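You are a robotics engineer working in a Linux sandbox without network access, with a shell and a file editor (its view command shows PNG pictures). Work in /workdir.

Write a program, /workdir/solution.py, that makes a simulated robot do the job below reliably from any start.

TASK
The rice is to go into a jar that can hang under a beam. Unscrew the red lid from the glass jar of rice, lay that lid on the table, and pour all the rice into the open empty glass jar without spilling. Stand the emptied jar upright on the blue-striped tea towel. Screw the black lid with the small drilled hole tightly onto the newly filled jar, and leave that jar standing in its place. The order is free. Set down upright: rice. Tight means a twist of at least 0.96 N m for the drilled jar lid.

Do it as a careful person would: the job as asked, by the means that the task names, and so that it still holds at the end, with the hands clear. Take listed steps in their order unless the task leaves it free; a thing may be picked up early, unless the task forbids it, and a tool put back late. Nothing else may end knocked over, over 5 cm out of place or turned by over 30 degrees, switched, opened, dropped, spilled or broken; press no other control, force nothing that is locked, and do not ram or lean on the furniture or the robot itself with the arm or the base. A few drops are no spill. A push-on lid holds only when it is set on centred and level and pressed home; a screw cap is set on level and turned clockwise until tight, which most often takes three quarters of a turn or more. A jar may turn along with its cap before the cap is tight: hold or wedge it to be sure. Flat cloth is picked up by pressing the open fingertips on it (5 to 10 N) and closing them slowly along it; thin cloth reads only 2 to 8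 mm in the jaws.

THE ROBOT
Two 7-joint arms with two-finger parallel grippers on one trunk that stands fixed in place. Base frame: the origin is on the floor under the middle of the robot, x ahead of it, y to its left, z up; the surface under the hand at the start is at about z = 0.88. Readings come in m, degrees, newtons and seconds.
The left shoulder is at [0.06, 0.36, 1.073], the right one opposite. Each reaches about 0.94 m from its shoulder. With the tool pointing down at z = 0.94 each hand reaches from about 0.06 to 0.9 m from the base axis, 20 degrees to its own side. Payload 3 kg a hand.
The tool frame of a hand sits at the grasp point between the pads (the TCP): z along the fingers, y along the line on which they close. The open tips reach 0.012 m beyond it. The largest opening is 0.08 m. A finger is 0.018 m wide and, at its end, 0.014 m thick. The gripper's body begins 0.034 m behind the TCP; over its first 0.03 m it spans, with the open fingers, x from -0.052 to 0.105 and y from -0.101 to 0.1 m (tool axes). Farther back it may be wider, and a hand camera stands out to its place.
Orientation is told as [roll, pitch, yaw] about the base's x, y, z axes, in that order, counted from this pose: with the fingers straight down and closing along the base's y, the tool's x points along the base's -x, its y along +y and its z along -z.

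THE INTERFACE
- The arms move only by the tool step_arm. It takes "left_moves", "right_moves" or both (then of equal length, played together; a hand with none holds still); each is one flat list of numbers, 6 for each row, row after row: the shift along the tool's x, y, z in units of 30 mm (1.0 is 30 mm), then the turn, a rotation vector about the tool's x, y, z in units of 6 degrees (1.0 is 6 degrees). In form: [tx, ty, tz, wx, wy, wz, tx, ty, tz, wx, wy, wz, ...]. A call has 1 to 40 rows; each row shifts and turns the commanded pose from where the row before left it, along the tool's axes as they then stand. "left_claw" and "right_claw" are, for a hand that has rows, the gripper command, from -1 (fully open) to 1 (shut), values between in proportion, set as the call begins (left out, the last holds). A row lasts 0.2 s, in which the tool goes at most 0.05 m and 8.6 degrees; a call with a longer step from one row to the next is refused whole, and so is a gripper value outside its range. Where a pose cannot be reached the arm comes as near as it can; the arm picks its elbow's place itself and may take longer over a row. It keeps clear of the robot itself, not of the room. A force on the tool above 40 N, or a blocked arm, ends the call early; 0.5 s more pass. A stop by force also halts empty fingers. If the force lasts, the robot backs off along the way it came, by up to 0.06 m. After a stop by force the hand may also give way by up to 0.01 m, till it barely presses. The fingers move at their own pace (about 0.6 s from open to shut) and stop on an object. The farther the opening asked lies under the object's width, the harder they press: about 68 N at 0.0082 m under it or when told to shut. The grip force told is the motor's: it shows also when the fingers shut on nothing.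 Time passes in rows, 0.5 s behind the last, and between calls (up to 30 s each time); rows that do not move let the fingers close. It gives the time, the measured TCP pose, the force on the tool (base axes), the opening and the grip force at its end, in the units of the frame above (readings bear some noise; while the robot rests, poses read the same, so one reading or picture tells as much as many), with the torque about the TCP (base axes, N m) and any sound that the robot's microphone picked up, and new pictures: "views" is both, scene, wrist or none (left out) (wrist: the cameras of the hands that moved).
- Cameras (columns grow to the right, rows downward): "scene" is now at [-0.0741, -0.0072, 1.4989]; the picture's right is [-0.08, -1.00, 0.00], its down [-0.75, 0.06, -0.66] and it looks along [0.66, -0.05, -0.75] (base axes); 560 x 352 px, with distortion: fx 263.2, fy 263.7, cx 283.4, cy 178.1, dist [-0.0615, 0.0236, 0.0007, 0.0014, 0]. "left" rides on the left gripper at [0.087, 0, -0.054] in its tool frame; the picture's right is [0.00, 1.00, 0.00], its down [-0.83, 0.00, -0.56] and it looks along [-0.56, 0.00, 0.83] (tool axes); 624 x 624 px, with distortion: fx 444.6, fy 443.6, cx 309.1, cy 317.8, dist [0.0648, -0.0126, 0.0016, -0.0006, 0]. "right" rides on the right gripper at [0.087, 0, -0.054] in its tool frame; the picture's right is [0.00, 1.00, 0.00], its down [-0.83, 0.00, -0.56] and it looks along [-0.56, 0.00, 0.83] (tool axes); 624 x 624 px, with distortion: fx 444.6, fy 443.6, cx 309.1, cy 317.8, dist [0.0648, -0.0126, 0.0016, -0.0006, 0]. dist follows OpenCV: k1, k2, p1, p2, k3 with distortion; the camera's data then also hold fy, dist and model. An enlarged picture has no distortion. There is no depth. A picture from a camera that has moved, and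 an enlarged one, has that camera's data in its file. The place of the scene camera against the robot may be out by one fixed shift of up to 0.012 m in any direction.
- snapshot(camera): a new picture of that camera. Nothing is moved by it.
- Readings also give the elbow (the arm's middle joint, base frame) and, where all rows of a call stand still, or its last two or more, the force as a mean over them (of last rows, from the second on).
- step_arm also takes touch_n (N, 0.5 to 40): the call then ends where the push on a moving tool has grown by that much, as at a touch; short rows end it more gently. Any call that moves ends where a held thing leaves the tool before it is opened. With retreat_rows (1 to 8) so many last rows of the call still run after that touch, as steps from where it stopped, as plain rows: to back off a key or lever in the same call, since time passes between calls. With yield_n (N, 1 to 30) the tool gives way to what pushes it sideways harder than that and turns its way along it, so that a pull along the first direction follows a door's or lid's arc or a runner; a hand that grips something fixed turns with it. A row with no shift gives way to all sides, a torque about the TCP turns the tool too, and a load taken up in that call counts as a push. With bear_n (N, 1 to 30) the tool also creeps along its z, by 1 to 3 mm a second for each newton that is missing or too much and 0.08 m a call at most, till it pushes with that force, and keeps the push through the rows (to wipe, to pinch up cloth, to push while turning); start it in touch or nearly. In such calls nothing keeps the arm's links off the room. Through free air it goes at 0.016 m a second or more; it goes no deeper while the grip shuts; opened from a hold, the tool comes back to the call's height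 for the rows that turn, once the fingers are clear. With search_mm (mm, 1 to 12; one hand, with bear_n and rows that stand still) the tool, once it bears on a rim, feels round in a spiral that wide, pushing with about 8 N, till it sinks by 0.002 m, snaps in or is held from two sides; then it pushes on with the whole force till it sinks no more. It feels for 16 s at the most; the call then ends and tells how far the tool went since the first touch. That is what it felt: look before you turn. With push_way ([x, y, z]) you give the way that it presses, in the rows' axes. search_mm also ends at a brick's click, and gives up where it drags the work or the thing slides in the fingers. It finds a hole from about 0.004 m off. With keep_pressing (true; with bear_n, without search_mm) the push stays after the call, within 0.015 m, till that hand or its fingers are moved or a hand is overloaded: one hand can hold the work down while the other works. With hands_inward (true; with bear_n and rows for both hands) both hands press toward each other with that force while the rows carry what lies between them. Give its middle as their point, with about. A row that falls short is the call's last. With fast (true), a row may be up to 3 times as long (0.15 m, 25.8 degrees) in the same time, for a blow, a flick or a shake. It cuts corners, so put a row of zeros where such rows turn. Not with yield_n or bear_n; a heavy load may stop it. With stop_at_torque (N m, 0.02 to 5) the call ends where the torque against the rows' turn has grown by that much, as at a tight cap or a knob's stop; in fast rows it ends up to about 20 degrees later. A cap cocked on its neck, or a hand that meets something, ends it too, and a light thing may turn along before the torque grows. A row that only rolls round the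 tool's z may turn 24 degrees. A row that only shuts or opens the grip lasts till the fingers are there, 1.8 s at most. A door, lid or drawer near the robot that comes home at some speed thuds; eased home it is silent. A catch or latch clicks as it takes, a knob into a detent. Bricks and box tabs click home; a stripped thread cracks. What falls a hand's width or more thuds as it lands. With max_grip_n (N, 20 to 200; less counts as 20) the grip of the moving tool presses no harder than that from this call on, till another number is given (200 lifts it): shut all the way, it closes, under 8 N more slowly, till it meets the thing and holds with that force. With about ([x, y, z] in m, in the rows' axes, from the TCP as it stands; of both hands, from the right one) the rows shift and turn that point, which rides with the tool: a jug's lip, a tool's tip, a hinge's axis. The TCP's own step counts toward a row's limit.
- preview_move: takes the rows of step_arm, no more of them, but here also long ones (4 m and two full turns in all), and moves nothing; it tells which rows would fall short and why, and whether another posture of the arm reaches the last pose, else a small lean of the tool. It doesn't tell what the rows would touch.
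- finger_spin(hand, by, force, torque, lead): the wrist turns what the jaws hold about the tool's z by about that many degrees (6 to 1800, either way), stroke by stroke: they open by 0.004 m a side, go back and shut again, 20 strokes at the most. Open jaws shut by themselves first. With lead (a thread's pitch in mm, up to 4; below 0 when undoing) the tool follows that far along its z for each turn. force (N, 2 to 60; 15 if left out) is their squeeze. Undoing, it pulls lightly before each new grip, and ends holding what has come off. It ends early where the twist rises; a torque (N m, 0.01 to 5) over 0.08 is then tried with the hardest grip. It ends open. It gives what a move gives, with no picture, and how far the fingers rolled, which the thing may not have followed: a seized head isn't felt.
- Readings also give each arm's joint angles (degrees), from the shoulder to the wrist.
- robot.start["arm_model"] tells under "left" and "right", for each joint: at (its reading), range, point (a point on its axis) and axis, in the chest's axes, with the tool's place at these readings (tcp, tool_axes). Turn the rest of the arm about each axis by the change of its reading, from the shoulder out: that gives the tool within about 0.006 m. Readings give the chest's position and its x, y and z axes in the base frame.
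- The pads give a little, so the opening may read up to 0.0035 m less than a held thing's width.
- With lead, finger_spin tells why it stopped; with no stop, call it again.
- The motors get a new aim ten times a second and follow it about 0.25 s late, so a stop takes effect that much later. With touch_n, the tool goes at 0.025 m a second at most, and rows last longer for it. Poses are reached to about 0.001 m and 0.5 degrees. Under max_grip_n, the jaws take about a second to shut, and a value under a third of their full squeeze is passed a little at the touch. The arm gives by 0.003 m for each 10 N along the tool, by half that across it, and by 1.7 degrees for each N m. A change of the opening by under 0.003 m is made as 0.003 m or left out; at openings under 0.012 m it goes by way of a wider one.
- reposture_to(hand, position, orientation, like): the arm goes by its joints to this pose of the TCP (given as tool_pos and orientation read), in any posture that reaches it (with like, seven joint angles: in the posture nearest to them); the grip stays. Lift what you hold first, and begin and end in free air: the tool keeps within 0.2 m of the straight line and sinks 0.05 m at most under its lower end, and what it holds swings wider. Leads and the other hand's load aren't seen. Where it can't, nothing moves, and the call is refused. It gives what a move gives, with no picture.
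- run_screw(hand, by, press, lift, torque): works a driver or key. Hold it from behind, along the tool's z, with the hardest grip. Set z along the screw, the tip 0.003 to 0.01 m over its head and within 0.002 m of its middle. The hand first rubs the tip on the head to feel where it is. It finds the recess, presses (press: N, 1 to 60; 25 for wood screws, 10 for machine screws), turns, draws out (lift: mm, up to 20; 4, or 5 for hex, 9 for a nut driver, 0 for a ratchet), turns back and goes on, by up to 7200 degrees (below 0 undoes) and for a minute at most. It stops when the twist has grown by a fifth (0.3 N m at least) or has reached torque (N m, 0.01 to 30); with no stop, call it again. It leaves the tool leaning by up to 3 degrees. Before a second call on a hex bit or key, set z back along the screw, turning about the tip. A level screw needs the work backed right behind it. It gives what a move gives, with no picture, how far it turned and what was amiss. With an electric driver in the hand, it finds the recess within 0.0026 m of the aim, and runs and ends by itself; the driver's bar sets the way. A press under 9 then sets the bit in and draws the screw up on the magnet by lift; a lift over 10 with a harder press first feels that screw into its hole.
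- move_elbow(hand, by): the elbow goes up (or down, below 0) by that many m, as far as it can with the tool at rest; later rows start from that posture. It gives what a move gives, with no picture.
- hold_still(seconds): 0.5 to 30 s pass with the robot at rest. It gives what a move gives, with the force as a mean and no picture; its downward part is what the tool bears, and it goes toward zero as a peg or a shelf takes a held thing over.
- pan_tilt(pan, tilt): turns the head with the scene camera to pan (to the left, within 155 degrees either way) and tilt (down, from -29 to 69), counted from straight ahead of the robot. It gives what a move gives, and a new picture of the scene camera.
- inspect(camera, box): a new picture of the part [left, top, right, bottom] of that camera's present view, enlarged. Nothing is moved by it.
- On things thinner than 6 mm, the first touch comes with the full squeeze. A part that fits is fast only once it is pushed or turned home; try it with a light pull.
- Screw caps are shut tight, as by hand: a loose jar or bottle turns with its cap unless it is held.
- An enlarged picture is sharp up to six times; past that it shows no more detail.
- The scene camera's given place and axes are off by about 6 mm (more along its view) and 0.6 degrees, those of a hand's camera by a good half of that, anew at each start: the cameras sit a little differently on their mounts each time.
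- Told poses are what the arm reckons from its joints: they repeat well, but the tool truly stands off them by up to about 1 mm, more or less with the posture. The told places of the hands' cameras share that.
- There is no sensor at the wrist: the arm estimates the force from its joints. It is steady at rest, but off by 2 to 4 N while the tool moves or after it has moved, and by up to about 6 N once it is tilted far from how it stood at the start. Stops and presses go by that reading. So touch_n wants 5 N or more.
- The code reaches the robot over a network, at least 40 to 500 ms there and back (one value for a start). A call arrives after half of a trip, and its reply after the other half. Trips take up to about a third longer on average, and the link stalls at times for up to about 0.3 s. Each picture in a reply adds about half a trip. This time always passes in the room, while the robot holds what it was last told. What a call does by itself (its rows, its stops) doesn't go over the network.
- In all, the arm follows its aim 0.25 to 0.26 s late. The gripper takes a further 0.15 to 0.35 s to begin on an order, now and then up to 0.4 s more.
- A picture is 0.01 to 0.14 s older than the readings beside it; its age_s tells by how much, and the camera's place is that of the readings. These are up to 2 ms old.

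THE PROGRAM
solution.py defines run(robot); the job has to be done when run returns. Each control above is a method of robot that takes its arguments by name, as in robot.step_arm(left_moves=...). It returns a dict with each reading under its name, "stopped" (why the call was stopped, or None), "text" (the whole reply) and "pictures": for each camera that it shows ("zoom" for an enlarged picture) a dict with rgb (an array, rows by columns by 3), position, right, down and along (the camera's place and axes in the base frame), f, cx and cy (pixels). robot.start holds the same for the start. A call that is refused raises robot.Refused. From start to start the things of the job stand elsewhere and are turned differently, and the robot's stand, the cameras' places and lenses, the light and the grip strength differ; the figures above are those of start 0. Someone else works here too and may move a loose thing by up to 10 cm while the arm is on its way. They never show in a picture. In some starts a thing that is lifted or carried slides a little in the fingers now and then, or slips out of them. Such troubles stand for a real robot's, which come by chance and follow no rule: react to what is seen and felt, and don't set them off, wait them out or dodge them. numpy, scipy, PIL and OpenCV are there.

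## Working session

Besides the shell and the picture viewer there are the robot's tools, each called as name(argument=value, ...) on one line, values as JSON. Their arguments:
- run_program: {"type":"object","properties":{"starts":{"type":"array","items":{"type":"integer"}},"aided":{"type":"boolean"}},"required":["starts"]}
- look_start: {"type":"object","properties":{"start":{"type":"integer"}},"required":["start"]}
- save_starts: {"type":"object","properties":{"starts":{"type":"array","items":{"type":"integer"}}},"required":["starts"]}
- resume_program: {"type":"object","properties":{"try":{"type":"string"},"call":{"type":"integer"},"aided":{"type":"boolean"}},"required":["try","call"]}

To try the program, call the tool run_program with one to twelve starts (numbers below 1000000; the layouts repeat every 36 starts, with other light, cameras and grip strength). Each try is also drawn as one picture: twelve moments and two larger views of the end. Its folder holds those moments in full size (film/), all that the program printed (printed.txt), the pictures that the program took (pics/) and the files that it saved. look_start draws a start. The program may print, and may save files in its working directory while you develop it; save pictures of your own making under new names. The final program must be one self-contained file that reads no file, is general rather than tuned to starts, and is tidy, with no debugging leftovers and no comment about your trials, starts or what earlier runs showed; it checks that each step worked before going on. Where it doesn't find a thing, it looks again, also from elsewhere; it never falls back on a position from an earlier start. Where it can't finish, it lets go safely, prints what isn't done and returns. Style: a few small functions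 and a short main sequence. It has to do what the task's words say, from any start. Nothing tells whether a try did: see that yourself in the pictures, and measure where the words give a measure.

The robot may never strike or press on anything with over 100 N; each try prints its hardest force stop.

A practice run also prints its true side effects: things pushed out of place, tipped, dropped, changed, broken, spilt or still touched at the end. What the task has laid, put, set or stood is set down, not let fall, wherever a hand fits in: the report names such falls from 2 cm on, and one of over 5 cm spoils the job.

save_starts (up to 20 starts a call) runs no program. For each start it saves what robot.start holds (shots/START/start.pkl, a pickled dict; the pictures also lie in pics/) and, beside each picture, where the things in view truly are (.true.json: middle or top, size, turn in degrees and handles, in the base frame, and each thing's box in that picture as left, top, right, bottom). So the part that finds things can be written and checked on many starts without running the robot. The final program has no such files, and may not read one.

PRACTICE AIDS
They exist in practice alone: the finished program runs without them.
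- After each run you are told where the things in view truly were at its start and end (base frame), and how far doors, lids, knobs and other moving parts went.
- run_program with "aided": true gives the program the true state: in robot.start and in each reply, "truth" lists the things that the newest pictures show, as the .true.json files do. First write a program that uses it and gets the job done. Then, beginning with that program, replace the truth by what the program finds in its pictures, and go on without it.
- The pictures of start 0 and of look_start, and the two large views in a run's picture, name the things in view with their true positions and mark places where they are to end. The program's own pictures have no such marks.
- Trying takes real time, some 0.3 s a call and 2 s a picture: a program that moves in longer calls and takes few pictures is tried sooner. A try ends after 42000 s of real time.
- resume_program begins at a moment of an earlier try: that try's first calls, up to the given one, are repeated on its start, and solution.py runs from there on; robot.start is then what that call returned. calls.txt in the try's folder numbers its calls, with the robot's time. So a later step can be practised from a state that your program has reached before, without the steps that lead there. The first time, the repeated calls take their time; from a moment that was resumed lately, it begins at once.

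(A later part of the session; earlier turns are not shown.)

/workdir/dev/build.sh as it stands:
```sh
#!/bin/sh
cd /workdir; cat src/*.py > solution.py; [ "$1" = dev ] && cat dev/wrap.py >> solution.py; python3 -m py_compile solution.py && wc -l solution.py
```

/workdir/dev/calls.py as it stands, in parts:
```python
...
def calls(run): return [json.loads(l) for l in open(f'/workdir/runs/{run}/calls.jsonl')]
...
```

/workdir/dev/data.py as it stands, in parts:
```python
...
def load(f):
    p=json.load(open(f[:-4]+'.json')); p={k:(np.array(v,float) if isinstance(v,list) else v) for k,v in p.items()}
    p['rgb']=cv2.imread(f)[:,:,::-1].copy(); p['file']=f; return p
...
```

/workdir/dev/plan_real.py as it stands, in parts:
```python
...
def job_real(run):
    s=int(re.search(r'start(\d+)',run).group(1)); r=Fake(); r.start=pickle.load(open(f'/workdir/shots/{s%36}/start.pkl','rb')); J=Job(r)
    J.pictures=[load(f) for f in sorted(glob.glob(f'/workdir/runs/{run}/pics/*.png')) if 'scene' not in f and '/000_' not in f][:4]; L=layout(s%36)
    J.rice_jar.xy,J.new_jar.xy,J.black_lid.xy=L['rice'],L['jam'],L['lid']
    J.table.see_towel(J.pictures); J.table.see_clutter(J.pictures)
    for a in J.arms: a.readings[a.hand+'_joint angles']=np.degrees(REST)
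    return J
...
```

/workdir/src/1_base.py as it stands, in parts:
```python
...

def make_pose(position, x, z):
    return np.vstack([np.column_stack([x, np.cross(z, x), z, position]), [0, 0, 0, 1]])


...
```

View /workdir/runs/060_start369/film.png

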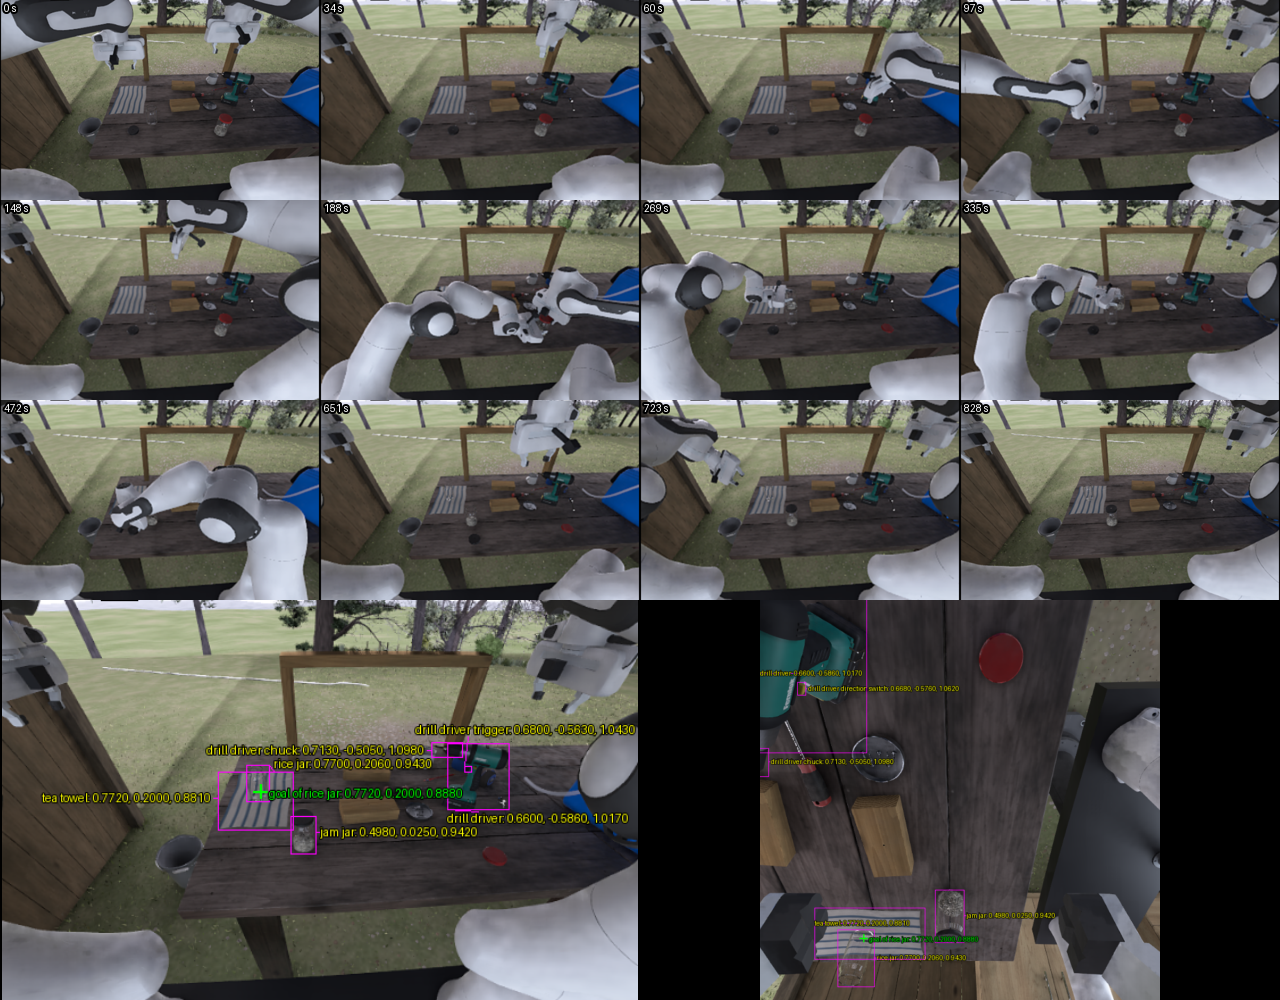

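```bash
cd /workdir; cat > dev/verify.py <<'E'
"""python3 dev/verify.py RUN start:rx,ry,jx,jy ... -> close-ups of the emptied jar, the pour result, the capped jar and the last scene"""
import sys,glob,json,numpy as np
from PIL import Image,ImageDraw
def cams(run):
    for f in sorted(glob.glob(run+'/pics/*.png')):
        if 'scene' not in f: yield f,json.load(open(f[:-4]+'.json'))
def crop(f,d,p,span,size):
    r=np.array(p)-d['position']; z=r@d['along']; u=d['cx']+d['f']*(r@d['right'])/z; v=d['cy']+d['f']*(r@d['down'])/z; h=d['f']*span/z
    return Image.open(f).convert('RGB').crop((int(u-h),int(v-h),int(u+h),int(v+h))).resize((size,size),Image.LANCZOS).point(lambda x:min(255,int(x*1.25)))
def sees(d,p,m=0):
    r=np.array(p)-d['position']; z=r@d['along']
    return z>.05 and abs(r@d['right'])/z<.7-m and abs(r@d['down'])/z<.7-m
rows=[]; S=300
for a in sys.argv[2:]:
    s,v=a.split(':'); rx,ry,jx,jy=map(float,v.split(',')); run=f'/workdir/runs/{sys.argv[1]}_start{s}'; C=list(cams(run))
    i=min((k for k,(f,d) in enumerate(C) if k>12 and sees(d,[rx,ry,.93])),key=lambda k:np.linalg.norm(np.subtract(C[k][1]['position'],[rx,ry,.93])))
    later=[c for c in C[i+1:] if sees(c[1],[rx,ry,.89],.05)]
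    above=min(later,key=lambda c:np.linalg.norm(np.subtract(c[1]['position'],[rx,ry,.89])))
    last=[c for c in C if sees(c[1],[jx,jy,.96],.2)][-1]
    ims=[crop(*C[i],[rx,ry,.90],.06,S),crop(*above,[rx,ry,.92],.075,S),crop(*last,[jx,jy,.95],.085,S),Image.open(sorted(glob.glob(run+'/film/*'))[-1]).convert('RGB').crop((100,100,600,350)).resize((2*S,S))]
    ImageDraw.Draw(ims[0]).text((3,3),s,fill='yellow'); rows.append(np.hstack([np.array(x) for x in ims]))
for k in range(0,len(rows),5): Image.fromarray(np.vstack(rows[k:k+5])).save(f'/workdir/dev/b{k//5}.png')
E
python3 dev/verify.py 060 360:.671,.151,.227,-.092 369:.77,.206,.498,.025 372:.672,.216,.263,-.198 374:.719,.257,.366,.075 376:.669,.211,.424,-.19 382:.67,.158,.249,-.009 383:.671,.213,.355,.029 385:.679,.311,.518,.095 387:.689,.315,.359,-.099 390:.674,.155,.457,-.043
```

```text
(no output)
```

View /workdir/dev/b0.png

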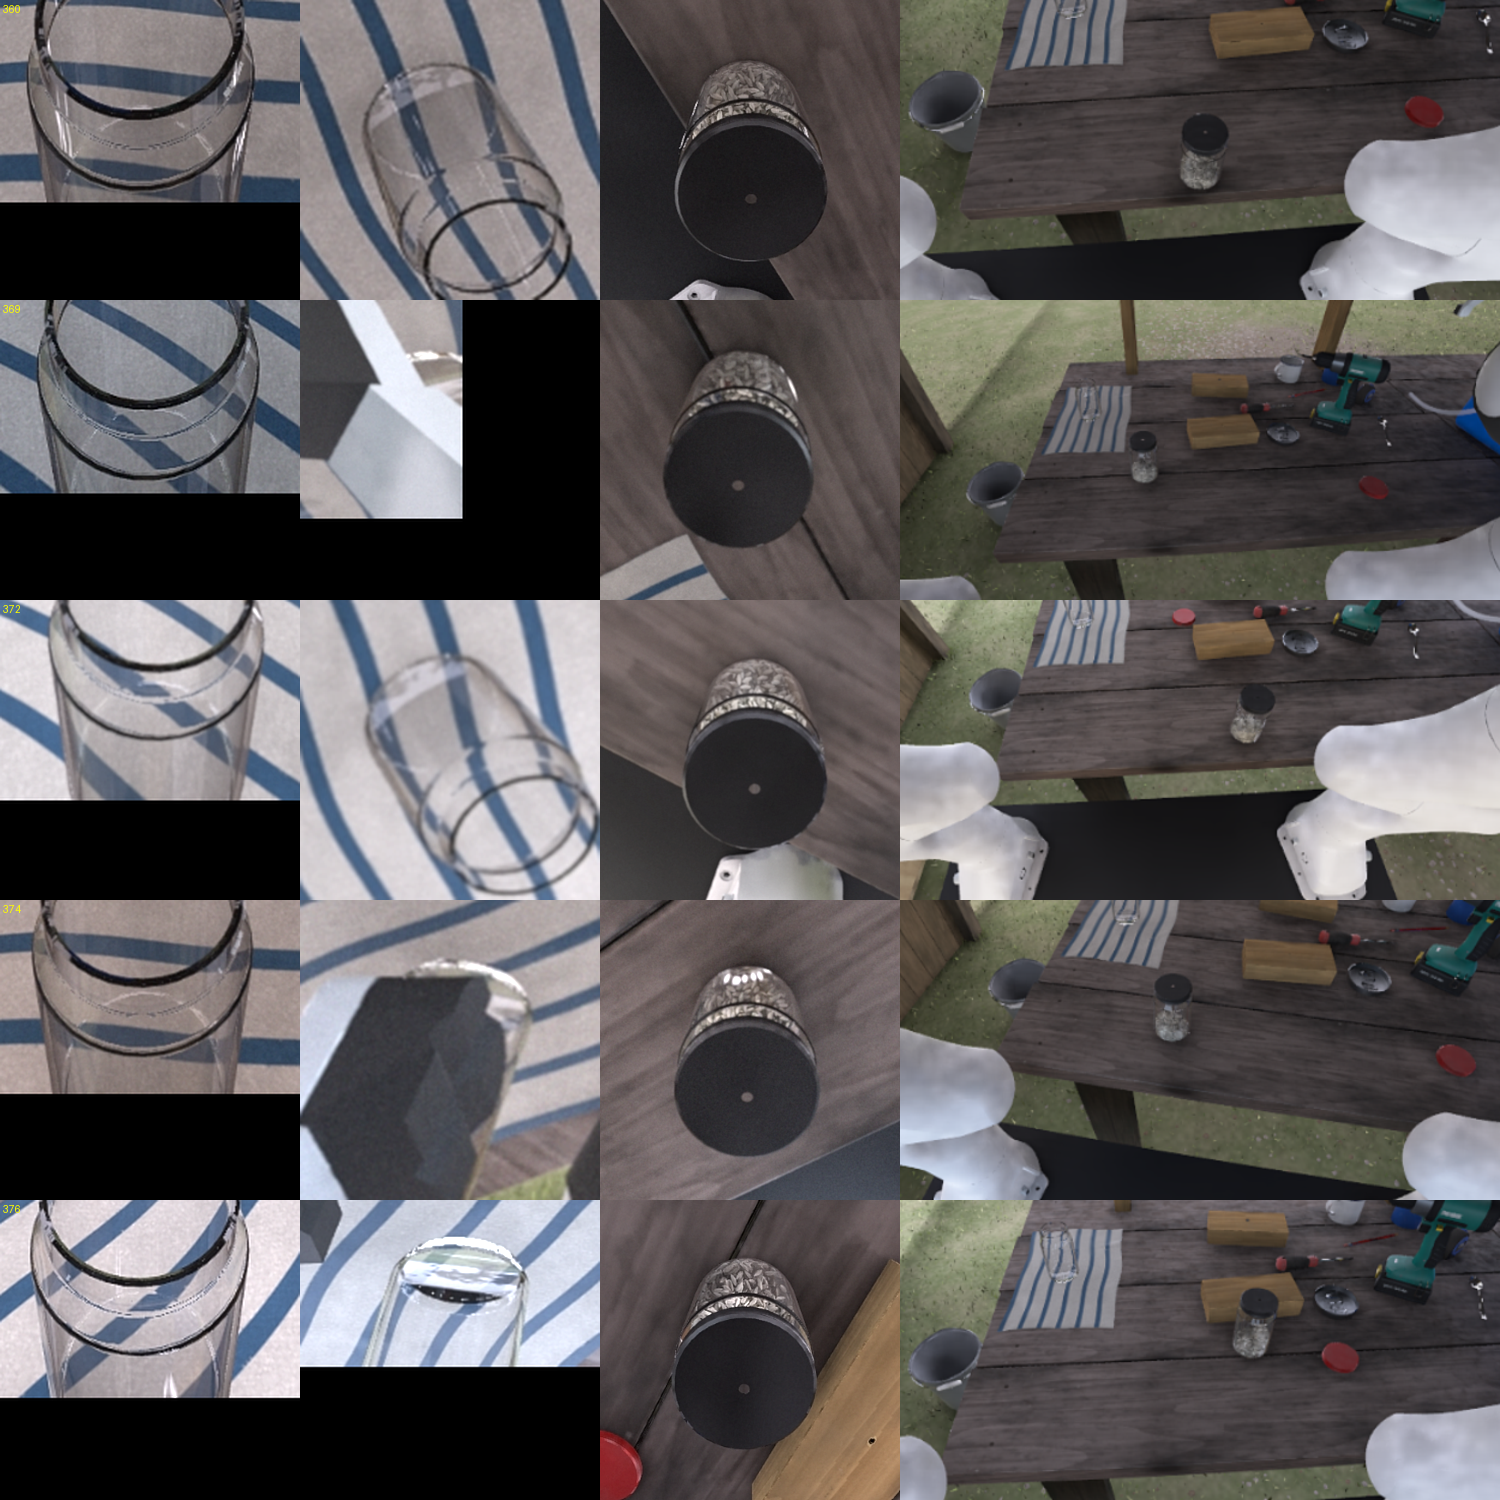

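View /workdir/dev/b1.png

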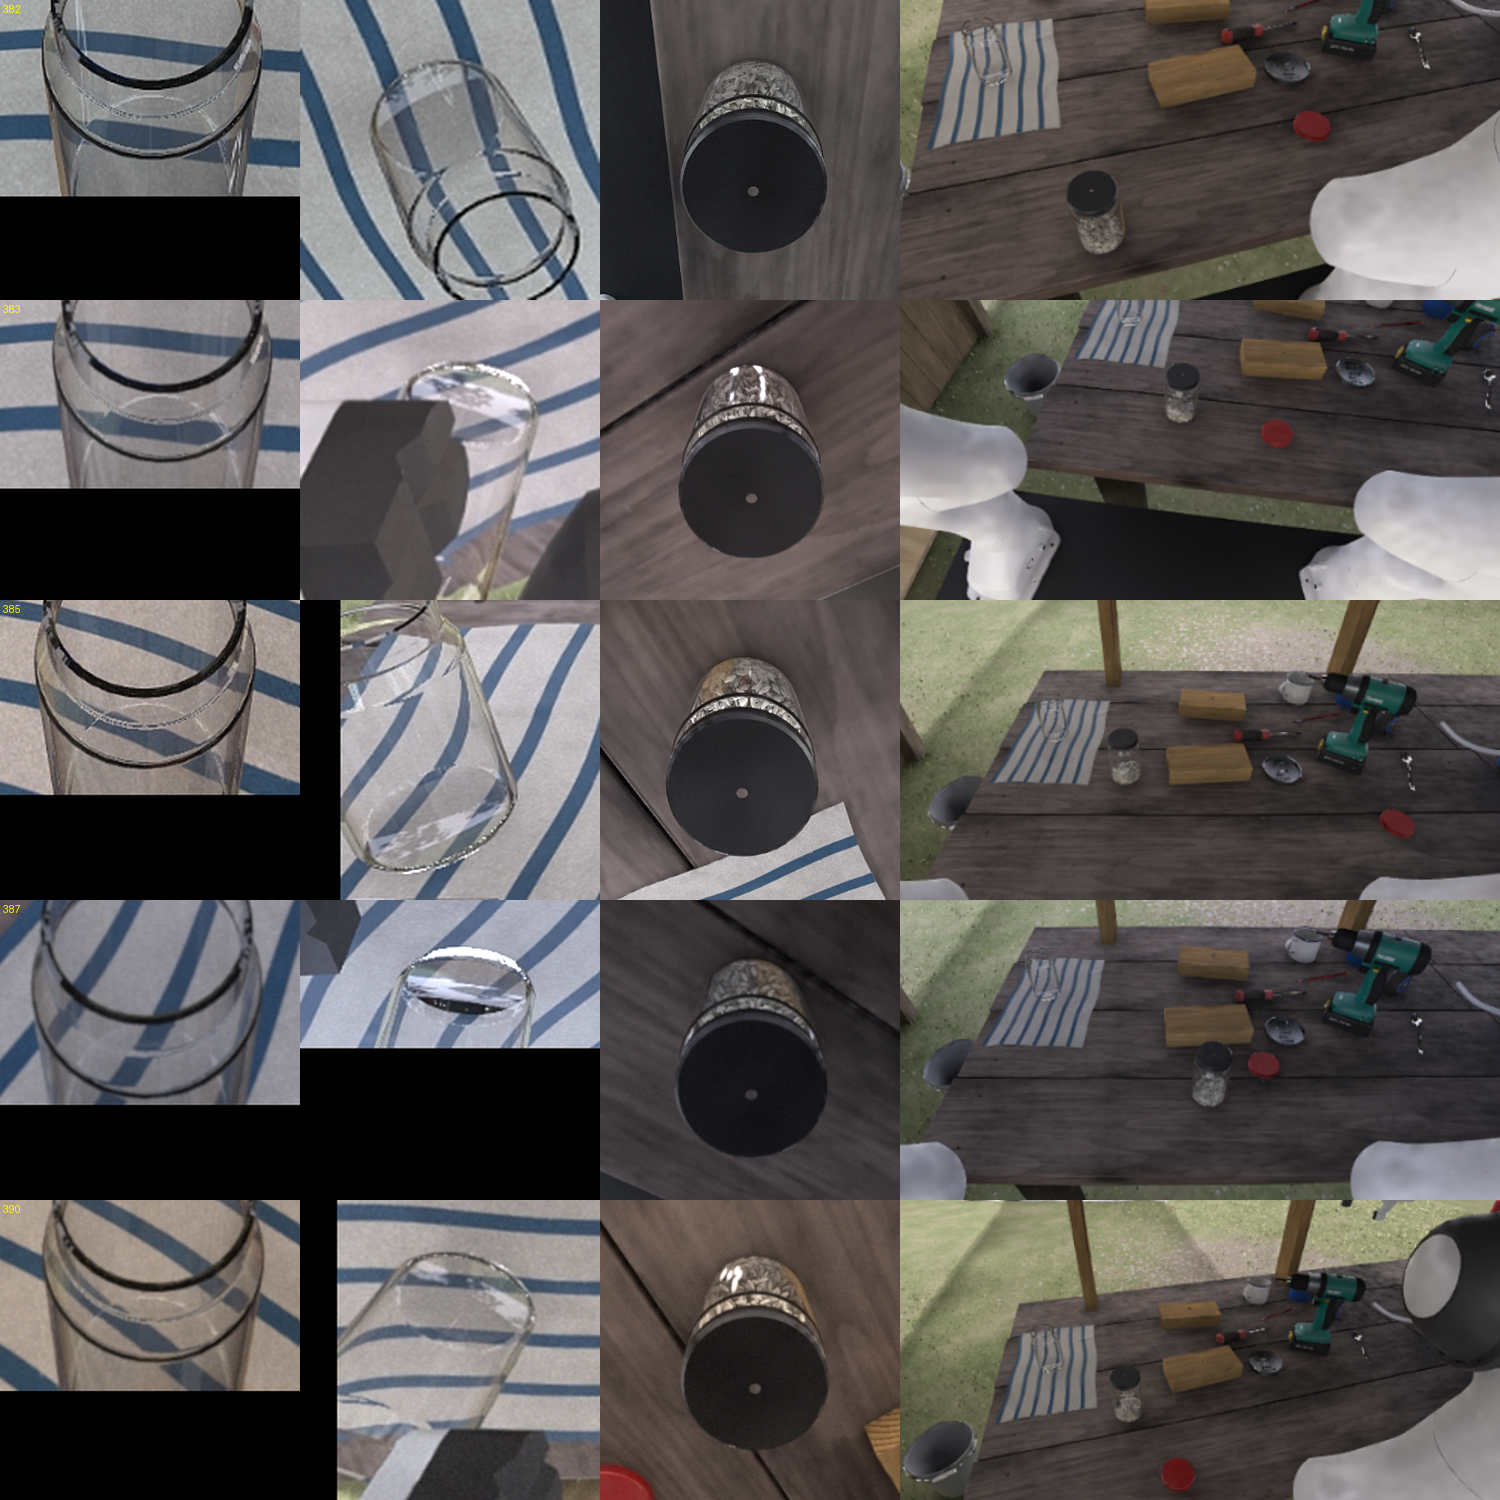

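```bash
cd /workdir; dev/build.sh dev
```

```text
1367 solution.py
```

run_program(starts=[360,369], aided=true)

```text
start 360: the program ran to its end; ended at 531 s after 280 calls; force stops 0; side effects: none; picture: runs/061_start360/film.png
truly, at the start (base frame, m): rice jar middle [0.339, -0.392, 0.942], turned 103.0 degrees; jam jar middle [0.226, -0.087, 0.942], turned -48.0 degrees; tea towel middle [0.672, 0.15, 0.881], its own corners [[0.488, 0.279, 0.882], [0.486, 0.036, 0.881], [0.847, 0.027, 0.882], [0.85, 0.27, 0.882]], 100% lying open; jar lid middle [0.339, -0.392, 1.001], turned 103.0 degrees; drill driver chuck middle [0.613, -0.555, 1.098], turned to 0.0 degrees (shut 0.0, open 360.0); gear slider middle [0.564, -0.64, 1.133], slid to 0.0 (shut 0.0, open 0.01); drilled jar lid middle [0.34, 0.09, 0.885], turned -90.0 degrees; drill driver direction switch middle [0.568, -0.626, 1.062], slid to 0.004 (shut -0.004, open 0.004)
truly, at the end (base frame, m): rice jar middle [0.668, 0.152, 0.943], turned 104.0 degrees; jam jar middle [0.224, -0.088, 0.942], turned -51.0 degrees; tea towel middle [0.672, 0.15, 0.881], its own corners [[0.488, 0.279, 0.882], [0.486, 0.036, 0.881], [0.847, 0.027, 0.882], [0.85, 0.27, 0.882]], 100% lying open; gear slider middle [0.564, -0.64, 1.133], slid to 0.0 (shut 0.0, open 0.01); drill driver chuck middle [0.613, -0.555, 1.098], turned to 0.0 degrees (shut 0.0, open 360.0); drill driver direction switch middle [0.568, -0.626, 1.062], slid to 0.004 (shut -0.004, open 0.004); drill driver middle [0.56, -0.636, 1.017], turned 55.0 degrees; drill driver trigger middle [0.58, -0.613, 1.043], slid to -0.0 (shut 0.0, open 0.009); drill driver battery release middle [0.602, -0.574, 0.91], turned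 to -0.0 degrees (shut 0.0, open 10.0)
truly, parts that move: drill driver chuck turns from 0 (shut) to 360 (open) degrees: 0 at the start, 0 to 0 on the way, 0 at the end; gear slider slides from 0 (shut) to 10 (open) mm: 0 at the start, 0 to 0 on the way, 0 at the end; drill driver direction switch slides from -4 (shut) to 4 (open) mm: 4 at the start, 4 to 4 on the way, 4 at the end; drill driver trigger slides from 0 (shut) to 9 (open) mm: -0 at the start, -0 to -0 on the way, -0 at the end; drill driver battery release turns from 0 (shut) to 10 (open) degrees: -0 at the start, -0 to -0 on the way, -0 at the end
Done.

start 369: the program ran to its end; ended at 538 s after 264 calls; force stops 0; side effects: none; picture: runs/061_start369/film.png
truly, at the start (base frame, m): rice jar middle [0.396, -0.384, 0.942], turned 161.0 degrees; jam jar middle [0.505, 0.024, 0.942], turned 62.0 degrees; tea towel middle [0.772, 0.2, 0.881], its own corners [[0.588, 0.329, 0.882], [0.586, 0.086, 0.881], [0.947, 0.077, 0.882], [0.95, 0.32, 0.882]], 100% lying open; jar lid middle [0.396, -0.384, 1.001], turned 161.0 degrees; drilled jar lid middle [0.44, 0.14, 0.885], turned -90.0 degrees; drill driver chuck middle [0.713, -0.505, 1.098], turned to 0.0 degrees (shut 0.0, open 360.0); drill driver direction switch middle [0.668, -0.576, 1.062], slid to 0.004 (shut -0.004, open 0.004)
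truly, at the end (base frame, m): rice jar middle [0.771, 0.208, 0.943], turned -165.0 degrees; jam jar middle [0.505, 0.025, 0.942], turned 59.0 degrees; tea towel middle [0.772, 0.2, 0.881], its own corners [[0.588, 0.329, 0.882], [0.586, 0.086, 0.881], [0.947, 0.077, 0.882], [0.95, 0.32, 0.882]], 100% lying open; drilled jar lid middle [0.505, 0.025, 1.001], turned 131.0 degrees; drill driver direction switch middle [0.668, -0.576, 1.062], slid to 0.004 (shut -0.004, open 0.004); drill driver chuck middle [0.713, -0.505, 1.098], turned to 0.0 degrees (shut 0.0, open 360.0); drill driver middle [0.66, -0.586, 1.017], turned 55.0 degrees; drill driver trigger middle [0.68, -0.563, 1.043], slid to -0.0 (shut 0.0, open 0.009)
truly, parts that move: drill driver chuck turns from 0 (shut) to 360 (open) degrees: 0 at the start, 0 to 0 on the way, 0 at the end; drill driver direction switch slides from -4 (shut) to 4 (open) mm: 4 at the start, 4 to 4 on the way, 4 at the end; drill driver trigger slides from 0 (shut) to 9 (open) mm: -0 at the start, -0 to -0 on the way, -0 at the end; drill driver battery release turns from 0 (shut) to 10 (open) degrees: -0 at the start, -0 to -0 on the way, -0 at the end; gear slider slides from 0 (shut) to 10 (open) mm: 0 at the start, 0 to 0 on the way, 0 at the end
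Done.
```

```bash
cd /workdir; cp dev/final_v14.py solution.py; for r in runs/061_*; do echo $r; sed -n '/ cap /,/ tighten/p' $r/log.txt | grep -v "carry\|set_down\|withdraw\|make_room\|is_capped\|set_lid_on\|touch_n': 8" | sed 's/; the commanded.*//; s/[a-z]* hand): the force.*//' | cut -c1-200; done
```

```text
runs/061_start360
191 t=349 cap second jar black lid
194 t=358 pick left black lid 
195 t=358   look left black lid [0.3407 0.0887] shift 3.0 match 0.72 err [ 0.7 -1.3] tool [-1.3  0.7]
199 t=371    moved drilled jar lid [0.226, -0.086, 1.138] tilt 1  in left [1 0 9]
200 t=371   look left second jar [ 0.227 -0.087] shift 2.5 match 0.65 err [ 1. -0.] tool [0.5 0.9]
202 t=376    left {'touch_n': 6} [0.2276, -0.086, 1.0191] F [-1.1, 0.4, 0.9] Tz 0.07 0.01 w 0.0684 g 68.0 
204 t=378    left {'touch_n': 6} [0.2276, -0.0862, 1.019] F [-3.5, -0.1, 0.8] Tz 0.06 0.01 w 0.0684 g 68.0 
207 t=383    left {'touch_n': 6} [0.2319, -0.0904, 1.0194] F [-0.7, 0.7, 1.5] Tz 0.08 0.15 w 0.0684 g 67.6 
209 t=385    left {'touch_n': 6} [0.2323, -0.0898, 1.0192] F [-0.3, 0.2, -0.6] Tz 0.03 0.07 w 0.0684 g 67.6 
212 t=390    left {'touch_n': 6} [0.227, -0.0875, 1.0191] F [-1.8, -0.2, 2.0] Tz 0.06 0.1 w 0.0684 g 68.1 
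214 t=392    left {'touch_n': 6} [0.2269, -0.0875, 1.0192] F [-2.2, 0.6, 1.5] Tz 0.1 0.1 w 0.0684 g 68.2 
215 t=403    moved jam jar [0.223, -0.087, 0.943] tilt 0  in left [ 0  0 70]
215 t=403    left {'bear_n': 10, 'search_mm': 5} [0.2228, -0.0876, 1.0133] F [-1.9, 0.0, 0.0] Tz 0.0 0.11 w 0.0684 g 67.7 ft hand): it sank and bears again, or is held from two sides
218 t=407   look left second jar [ 0.2235 -0.089 ] shift 4.0 match 0.68 err [ 0.5 -2. ] tool [-1.5  1.4]
218 t=407 tighten
runs/061_start369
183 t=366 cap second jar black lid
190 t=384 pick right black lid 
191 t=384   look right black lid [0.4408 0.1398] shift 6.3 match 0.67 err [ 0.8 -0.3] tool [-0.8  0.2]
195 t=397    moved drilled jar lid [0.504, 0.024, 1.137] tilt 0  in right [0 0 8]
196 t=397   look right second jar [0.5048 0.024 ] shift 1.1 match 0.64 err [-0.2 -0. ] tool [ 0.2 -0.1]
198 t=403    right {'touch_n': 6} [0.5054, 0.0243, 1.0132] F [2.7, -0.9, 0.5] Tz 0.03 0.05 w 0.0684 g 67.7 
201 t=408   look right second jar [0.5068 0.024 ] shift 2.0 match 0.76 err [ 1.8 -1. ] tool [-2.  0.]
201 t=408 tighten
```

```bash
cd /workdir; python3 - <<'E'
import glob
for r in sorted(glob.glob('runs/060_*')):
    L=[l.split() for l in open(r+'/calls.txt')]; T=[float(l[1]) for l in L]
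    snaps=[i for i,l in enumerate(L) if l[3]=='hold_still']
    out=[]
    for i in range(snaps[-1],len(L)):
        # a run of >=15 step_arm after a snapshot marks the reference touches
        if L[i][3]=='snapshot':
            j=i+1
            while j<len(L) and L[j][3]=='step_arm': j+=1
            if 15<=j-i-1<=24 and T[i+1]-T[i]<2.5: out.append([(int(L[k][0]),round(T[k]-T[k-1],1)) for k in range(j-4,j)])
    print(r,out)
E
cat > dev/exp_state.py <<'E'

def run(robot):
    s=robot.start; h=next(h for h in('left','right') if .055<s[h+'_width']<.075)
    def st(o):
        T={t['name']:t for t in robot.snapshot(camera=h)['truth']}
        print(h,o[h+'_tool_pos'],o[h+'_orientation'],'F',o[h+'_contact_force'],'w',o[h+'_width'],[(n[:3],T[n]['centre'],T[n].get('tilt'),T[n].get('yaw')) for n in('jam jar','drilled jar lid') if n in T])
    print(s.get('stopped'),[l for l in s.get('text','').split('\n') if 'touch' in l or 'sank' in l]); st(s)
E
cat src/*.py dev/exp_state.py > solution.py
```

```text
runs/060_start360 [[(217, 4.6), (218, 4.6), (219, 2.1), (220, 2.8)], [(246, 1.7), (247, 6.5), (248, 1.9), (249, 2.0)], [(286, 2.1), (287, 7.3), (288, 2.0), (289, 2.3)]]
runs/060_start369 [[(290, 4.2), (291, 4.9), (292, 2.2), (293, 3.0)], [(361, 2.2), (362, 6.0), (363, 2.2), (364, 2.6)]]
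runs/060_start372 [[(233, 1.6), (234, 7.3), (235, 2.1), (236, 2.0)], [(272, 2.1), (273, 6.3), (274, 2.0), (275, 2.2)]]
runs/060_start374 [[(232, 2.1), (233, 8.3), (234, 2.0), (235, 2.4)]]
runs/060_start376 [[(238, 1.8), (239, 6.6), (240, 1.7), (241, 2.2)]]
runs/060_start382 [[(279, 2.2), (280, 6.7), (281, 1.9), (282, 2.4)]]
runs/060_start383 [[(251, 2.1), (252, 5.2), (253, 2.1), (254, 3.1)]]
runs/060_start385 [[(225, 2.6), (226, 6.8), (227, 2.3), (228, 2.4)]]
runs/060_start387 [[(304, 2.1), (305, 5.8), (306, 2.0), (307, 2.4)]]
runs/060_start390 [[(301, 2.1), (302, 6.0), (303, 1.9), (304, 2.3)]]
```

```bash
cd /workdir; python3 - <<'E'
for r,a,b in(('060_start360',196,250),('060_start369',228,335)):
    L=[l.split() for l in open('runs/'+r+'/calls.txt')]; T=[float(l[1]) for l in L]
    print(r,' '.join(f"{L[k][0]}{L[k][3][:2]}:{T[k]-T[k-1]:.1f}" for k in range(a,b)))
E
```

```text
060_start360 197st:2.1 198st:1.8 199st:6.1 200sn:0.2 201st:2.2 202st:2.7 203st:0.9 204st:1.6 205st:0.8 206st:0.9 207st:2.8 208st:0.8 209st:1.6 210st:0.9 211st:0.8 212st:2.8 213st:0.8 214st:1.6 215st:17.3 216st:1.2 217st:4.6 218st:4.6 219st:2.1 220st:2.8 221re:1.9 222re:1.8 223re:0.9 224re:6.2 225re:2.1 226st:0.8 227sn:0.2 228st:2.3 229st:2.0 230st:2.0 231st:5.6 232sn:0.1 233st:2.3 234st:2.7 235st:0.8 236st:1.7 237st:0.8 238st:0.8 239st:2.7 240st:0.8 241st:1.6 242st:0.8 243st:0.8 244st:2.9 245st:0.8 246st:1.7 247st:6.5 248st:1.9 249st:2.0 250sn:0.1
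060_start369 229re:1.8 230st:1.1 231sn:0.3 232st:2.5 233st:2.3 234st:2.1 235st:5.1 236sn:0.3 237st:2.5 238st:3.0 239st:1.0 240st:1.7 241st:1.0 242st:1.0 243st:2.9 244st:1.0 245st:1.8 246st:1.0 247st:1.0 248st:3.0 249st:1.1 250st:1.7 251st:17.4 252st:1.4 253st:4.6 254st:5.1 255st:2.3 256st:3.7 257re:2.0 258re:1.9 259re:2.2 260re:1.9 261re:5.9 262re:2.0 263re:2.0 264re:1.9 265re:1.6 266re:1.8 267st:1.1 268sn:0.2 269st:2.6 270st:2.2 271st:2.1 272st:5.6 273sn:0.3 274st:2.4 275st:3.0 276st:1.0 277st:1.9 278st:1.0 279st:0.9 280st:2.8 281st:1.0 282st:1.9 283st:1.0 284st:1.0 285st:2.8 286st:0.9 287st:1.8 288st:17.4 289st:1.4 290st:4.2 291st:4.9 292st:2.2 293st:3.0 294re:1.9 295re:2.0 296re:2.0 297re:1.9 298re:6.1 299re:1.9 300re:2.0 301re:1.9 302re:2.0 303re:1.6 304st:1.0 305sn:0.3 306st:2.3 307st:2.2 308st:2.2 309st:5.1 310sn:0.3 311st:2.5 312st:3.0 313st:1.0 314st:2.0 315st:1.0 316st:1.0 317st:3.3 318st:1.0 319st:1.8 320st:1.0 321st:1.0 322st:3.0 323st:1.1 324st:1.8 325st:8.2 326st:1.9 327st:2.2 328sn:0.3 329re:5.9 330re:1.9 331re:1.9 332re:2.0 333re:2.1 334re:2.0 335re:1.9
```

resume_program(try="060_start369", call=250, aided=true)

```text
start 369: the program ran to its end; ended at 506 s after 1 calls; force stops 0; side effects: jar a/cap is still touched; picture: runs/062_start369/film.png
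truly, at the start (base frame, m): rice jar middle [0.396, -0.384, 0.942], turned 161.0 degrees; jam jar middle [0.505, 0.024, 0.942], turned 62.0 degrees; tea towel middle [0.772, 0.2, 0.881], its own corners [[0.588, 0.329, 0.882], [0.586, 0.086, 0.881], [0.947, 0.077, 0.882], [0.95, 0.32, 0.882]], 100% lying open; jar lid middle [0.396, -0.384, 1.001], turned 161.0 degrees; drilled jar lid middle [0.44, 0.14, 0.885], turned -90.0 degrees; drill driver chuck middle [0.713, -0.505, 1.098], turned to 0.0 degrees (shut 0.0, open 360.0); drill driver direction switch middle [0.668, -0.576, 1.062], slid to 0.004 (shut -0.004, open 0.004)
truly, at the end (base frame, m): rice jar middle [0.77, 0.206, 0.943], turned -165.0 degrees; jam jar middle [0.505, 0.024, 0.942], turned 62.0 degrees; tea towel middle [0.772, 0.2, 0.881], its own corners [[0.588, 0.329, 0.882], [0.586, 0.086, 0.881], [0.947, 0.077, 0.882], [0.95, 0.32, 0.882]], 100% lying open; drilled jar lid middle [0.504, 0.025, 1.01], turned -104.0 degrees; timber block middle [0.64, -0.21, 0.902], turned -86.0 degrees
truly, parts that move: drill driver chuck turns from 0 (shut) to 360 (open) degrees: 0 at the start, 0 to 0 on the way, 0 at the end; drill driver direction switch slides from -4 (shut) to 4 (open) mm: 4 at the start, 4 to 4 on the way, 4 at the end; drill driver trigger slides from 0 (shut) to 9 (open) mm: -0 at the start, -0 to -0 on the way, -0 at the end; drill driver battery release turns from 0 (shut) to 10 (open) degrees: -0 at the start, -0 to -0 on the way, -0 at the end
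stopped in row 5 (right hand): the force on the tool changed by as much as was asked; the commanded pose now lies on the row's line, as far along as the tool got []
right [0.5047, 0.0241, 1.0201] [0.2, -0.3, -29.9] F [3.9, 1.5, -1.6] w 0.0663 [('jam', [0.505, 0.024, 0.942], 0, 62.0), ('dri', [0.504, 0.025, 1.01], 0, -104.0)]
```

resume_program(try="060_start369", call=251, aided=true)

```text
start 369: the program ran to its end; ended at 523 s after 1 calls; force stops 0; side effects: jar a/cap is still touched; picture: runs/063_start369/film.png
truly, at the start (base frame, m): rice jar middle [0.396, -0.384, 0.942], turned 161.0 degrees; jam jar middle [0.505, 0.024, 0.942], turned 62.0 degrees; tea towel middle [0.772, 0.2, 0.881], its own corners [[0.588, 0.329, 0.882], [0.586, 0.086, 0.881], [0.947, 0.077, 0.882], [0.95, 0.32, 0.882]], 100% lying open; jar lid middle [0.396, -0.384, 1.001], turned 161.0 degrees; drilled jar lid middle [0.44, 0.14, 0.885], turned -90.0 degrees; drill driver chuck middle [0.713, -0.505, 1.098], turned to 0.0 degrees (shut 0.0, open 360.0); drill driver direction switch middle [0.668, -0.576, 1.062], slid to 0.004 (shut -0.004, open 0.004)
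truly, at the end (base frame, m): rice jar middle [0.77, 0.206, 0.943], turned -165.0 degrees; jam jar middle [0.507, 0.026, 0.945], turned 64.0 degrees; tea towel middle [0.772, 0.2, 0.881], its own corners [[0.588, 0.329, 0.882], [0.586, 0.086, 0.881], [0.947, 0.077, 0.882], [0.95, 0.32, 0.882]], 100% lying open; drilled jar lid middle [0.509, 0.027, 1.011], turned -104.0 degrees; timber block middle [0.64, -0.21, 0.902], turned -86.0 degrees
truly, parts that move: drill driver chuck turns from 0 (shut) to 360 (open) degrees: 0 at the start, 0 to 0 on the way, 0 at the end; drill driver direction switch slides from -4 (shut) to 4 (open) mm: 4 at the start, 4 to 4 on the way, 4 at the end
None ['the right tool went since the first touch: [0.0046, 0.002, 0.0003]']
right [0.5094, 0.0263, 1.0202] [0.3, -0.4, -29.9] F [1.6, -2.0, 6.9] w 0.0663 [('jam', [0.507, 0.026, 0.945], 4, 64.0), ('dri', [0.509, 0.027, 1.011], 2, -104.0)]
```

resume_program(try="060_start360", call=215, aided=true)

```text
start 360: the program ran to its end; ended at 404 s after 1 calls; force stops 0; side effects: jar a/cap is still touched; picture: runs/064_start360/film.png
truly, at the start (base frame, m): rice jar middle [0.339, -0.392, 0.942], turned 103.0 degrees; jam jar middle [0.226, -0.087, 0.942], turned -48.0 degrees; tea towel middle [0.672, 0.15, 0.881], its own corners [[0.488, 0.279, 0.882], [0.486, 0.036, 0.881], [0.847, 0.027, 0.882], [0.85, 0.27, 0.882]], 100% lying open; jar lid middle [0.339, -0.392, 1.001], turned 103.0 degrees; drill driver chuck middle [0.613, -0.555, 1.098], turned to 0.0 degrees (shut 0.0, open 360.0); gear slider middle [0.564, -0.64, 1.133], slid to 0.0 (shut 0.0, open 0.01); drilled jar lid middle [0.34, 0.09, 0.885], turned -90.0 degrees; drill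 driver direction switch middle [0.568, -0.626, 1.062], slid to 0.004 (shut -0.004, open 0.004)
truly, at the end (base frame, m): rice jar middle [0.671, 0.151, 0.943], turned 104.0 degrees; jam jar middle [0.223, -0.087, 0.943], turned -51.0 degrees; tea towel middle [0.672, 0.15, 0.881], its own corners [[0.488, 0.279, 0.882], [0.486, 0.036, 0.881], [0.847, 0.027, 0.882], [0.85, 0.27, 0.882]], 100% lying open; drilled jar lid middle [0.22, -0.087, 1.009], turned -121.0 degrees; gear slider middle [0.564, -0.64, 1.133], slid to 0.0 (shut 0.0, open 0.01); drill driver chuck middle [0.613, -0.555, 1.098], turned to 0.0 degrees (shut 0.0, open 360.0); drill driver direction switch middle [0.568, -0.626, 1.062], slid to 0.004 (shut -0.004, open 0.004); drill driver middle [0.56, -0.636, 1.017], turned 55.0 degrees; drill driver trigger middle [0.58, -0.613, 1.043], slid to -0.0 (shut 0.0, open 0.009); timber block middle [0.54, -0.26, 0.902], turned -86.0 degrees; drill driver battery release middle [0.602, -0.574, 0.91], turned to -0.0 degrees (shut 0.0, open 10.0)
truly, parts that move: drill driver chuck turns from 0 (shut) to 360 (open) degrees: 0 at the start, 0 to 0 on the way, 0 at the end; gear slider slides from 0 (shut) to 10 (open) mm: 0 at the start, 0 to 0 on the way, 0 at the end; drill driver direction switch slides from -4 (shut) to 4 (open) mm: 4 at the start, 4 to 4 on the way, 4 at the end; drill driver trigger slides from 0 (shut) to 9 (open) mm: -0 at the start, -0 to -0 on the way, -0 at the end; drill driver battery release turns from 0 (shut) to 10 (open) degrees: -0 at the start, -0 to -0 on the way, -0 at the end
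None ['the left tool went since the first touch: [-0.0074, -0.0009, -0.0012]']
left [0.2193, -0.0881, 1.0177] [1.9, 0.0, -121.0] F [1.3, -2.5, 7.4] w 0.0684 [('jam', [0.223, -0.087, 0.943], 0, -51.0), ('dri', [0.22, -0.087, 1.009], 4, -121.0)]
```

```bash
cd /workdir; cp dev/final_v14.py solution.py
```

```text
(no output)
```

```bash
cd /workdir; grep -l "slid too far" runs/*/printed.txt | tr '\n' ' '; python3 - <<'E'
import glob,json,numpy as np,cv2
rows=[]
for s in (369,382,390):
    r=f'runs/060_start{s}'; F=[f for f in sorted(glob.glob(r+'/pics/*.png')) if 'scene' not in f and '/000' not in f]
    L=[l.split() for l in open(r+'/calls.txt')]; N=[int(l[0]) for l in L if l[3]=='snapshot']
    D=[json.load(open(f[:-4]+'.json')) for f in F]
    k=[i for i,d in enumerate(D) if abs(abs(d['right'][2])-.866)<.04 and d['position'][2]<1.15]
    print(s,[(N[i],F[i][-13:],np.round(D[i]['position'],3).tolist()) for i in k[:3]])
    i=k[0]; n=N[i]; print('   ',' '.join(f"{L[j][0]}{L[j][3][:2]}:{float(L[j][1])-float(L[j-1][1]):.1f}" for j in range(n-16,n+3)))
    rows.append(np.hstack([cv2.resize(cv2.imread(F[j]),(400,400)) for j in (i-1,i,k[1])]))
cv2.imwrite('dev/v.png',np.vstack(rows))
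E
```

```text
runs/048_start183/printed.txt runs/058_start4/printed.txt runs/060_start369/printed.txt runs/060_start382/printed.txt runs/060_start390/printed.txt 369 [(133, '/164_left.png', [0.525, 0.081, 1.073]), (174, '/210_left.png', [0.552, 0.064, 1.073]), (182, '/219_left.png', [0.515, 0.084, 1.032])]
    118st:5.0 119st:2.2 120st:3.0 121st:1.6 122sn:0.4 123st:2.1 124st:2.4 125re:2.1 126re:2.1 127st:9.9 128st:4.2 129re:1.9 130re:1.6 131st:1.0 132sn:0.3 133sn:0.7 134st:6.9 135re:1.7 136re:2.4
382 [(138, '/170_left.png', [0.308, -0.032, 1.072]), (182, '/219_left.png', [0.311, -0.0, 1.074]), (190, '/228_left.png', [0.288, 0.039, 1.031])]
    123st:2.9 124st:1.6 125sn:0.3 126st:2.1 127st:2.3 128re:2.2 129re:2.1 130st:5.7 131st:4.2 132re:2.1 133re:2.0 134re:2.0 135re:2.0 136st:0.9 137sn:0.3 138sn:0.7 139st:4.0 140re:2.0 141re:2.0
390 [(165, '/198_left.png', [0.495, 0.009, 1.071]), (204, '/241_left.png', [0.48, 0.016, 1.072]), (212, '/250_left.png', [0.438, 0.017, 1.033])]
    150st:1.4 151sn:0.2 152st:1.9 153st:2.3 154re:2.3 155re:1.6 156re:1.6 157st:4.0 158st:4.1 159re:1.5 160re:1.6 161re:1.6 162re:1.4 163st:0.9 164sn:0.2 165sn:0.5 166st:3.4 167re:1.8 168re:1.8
```

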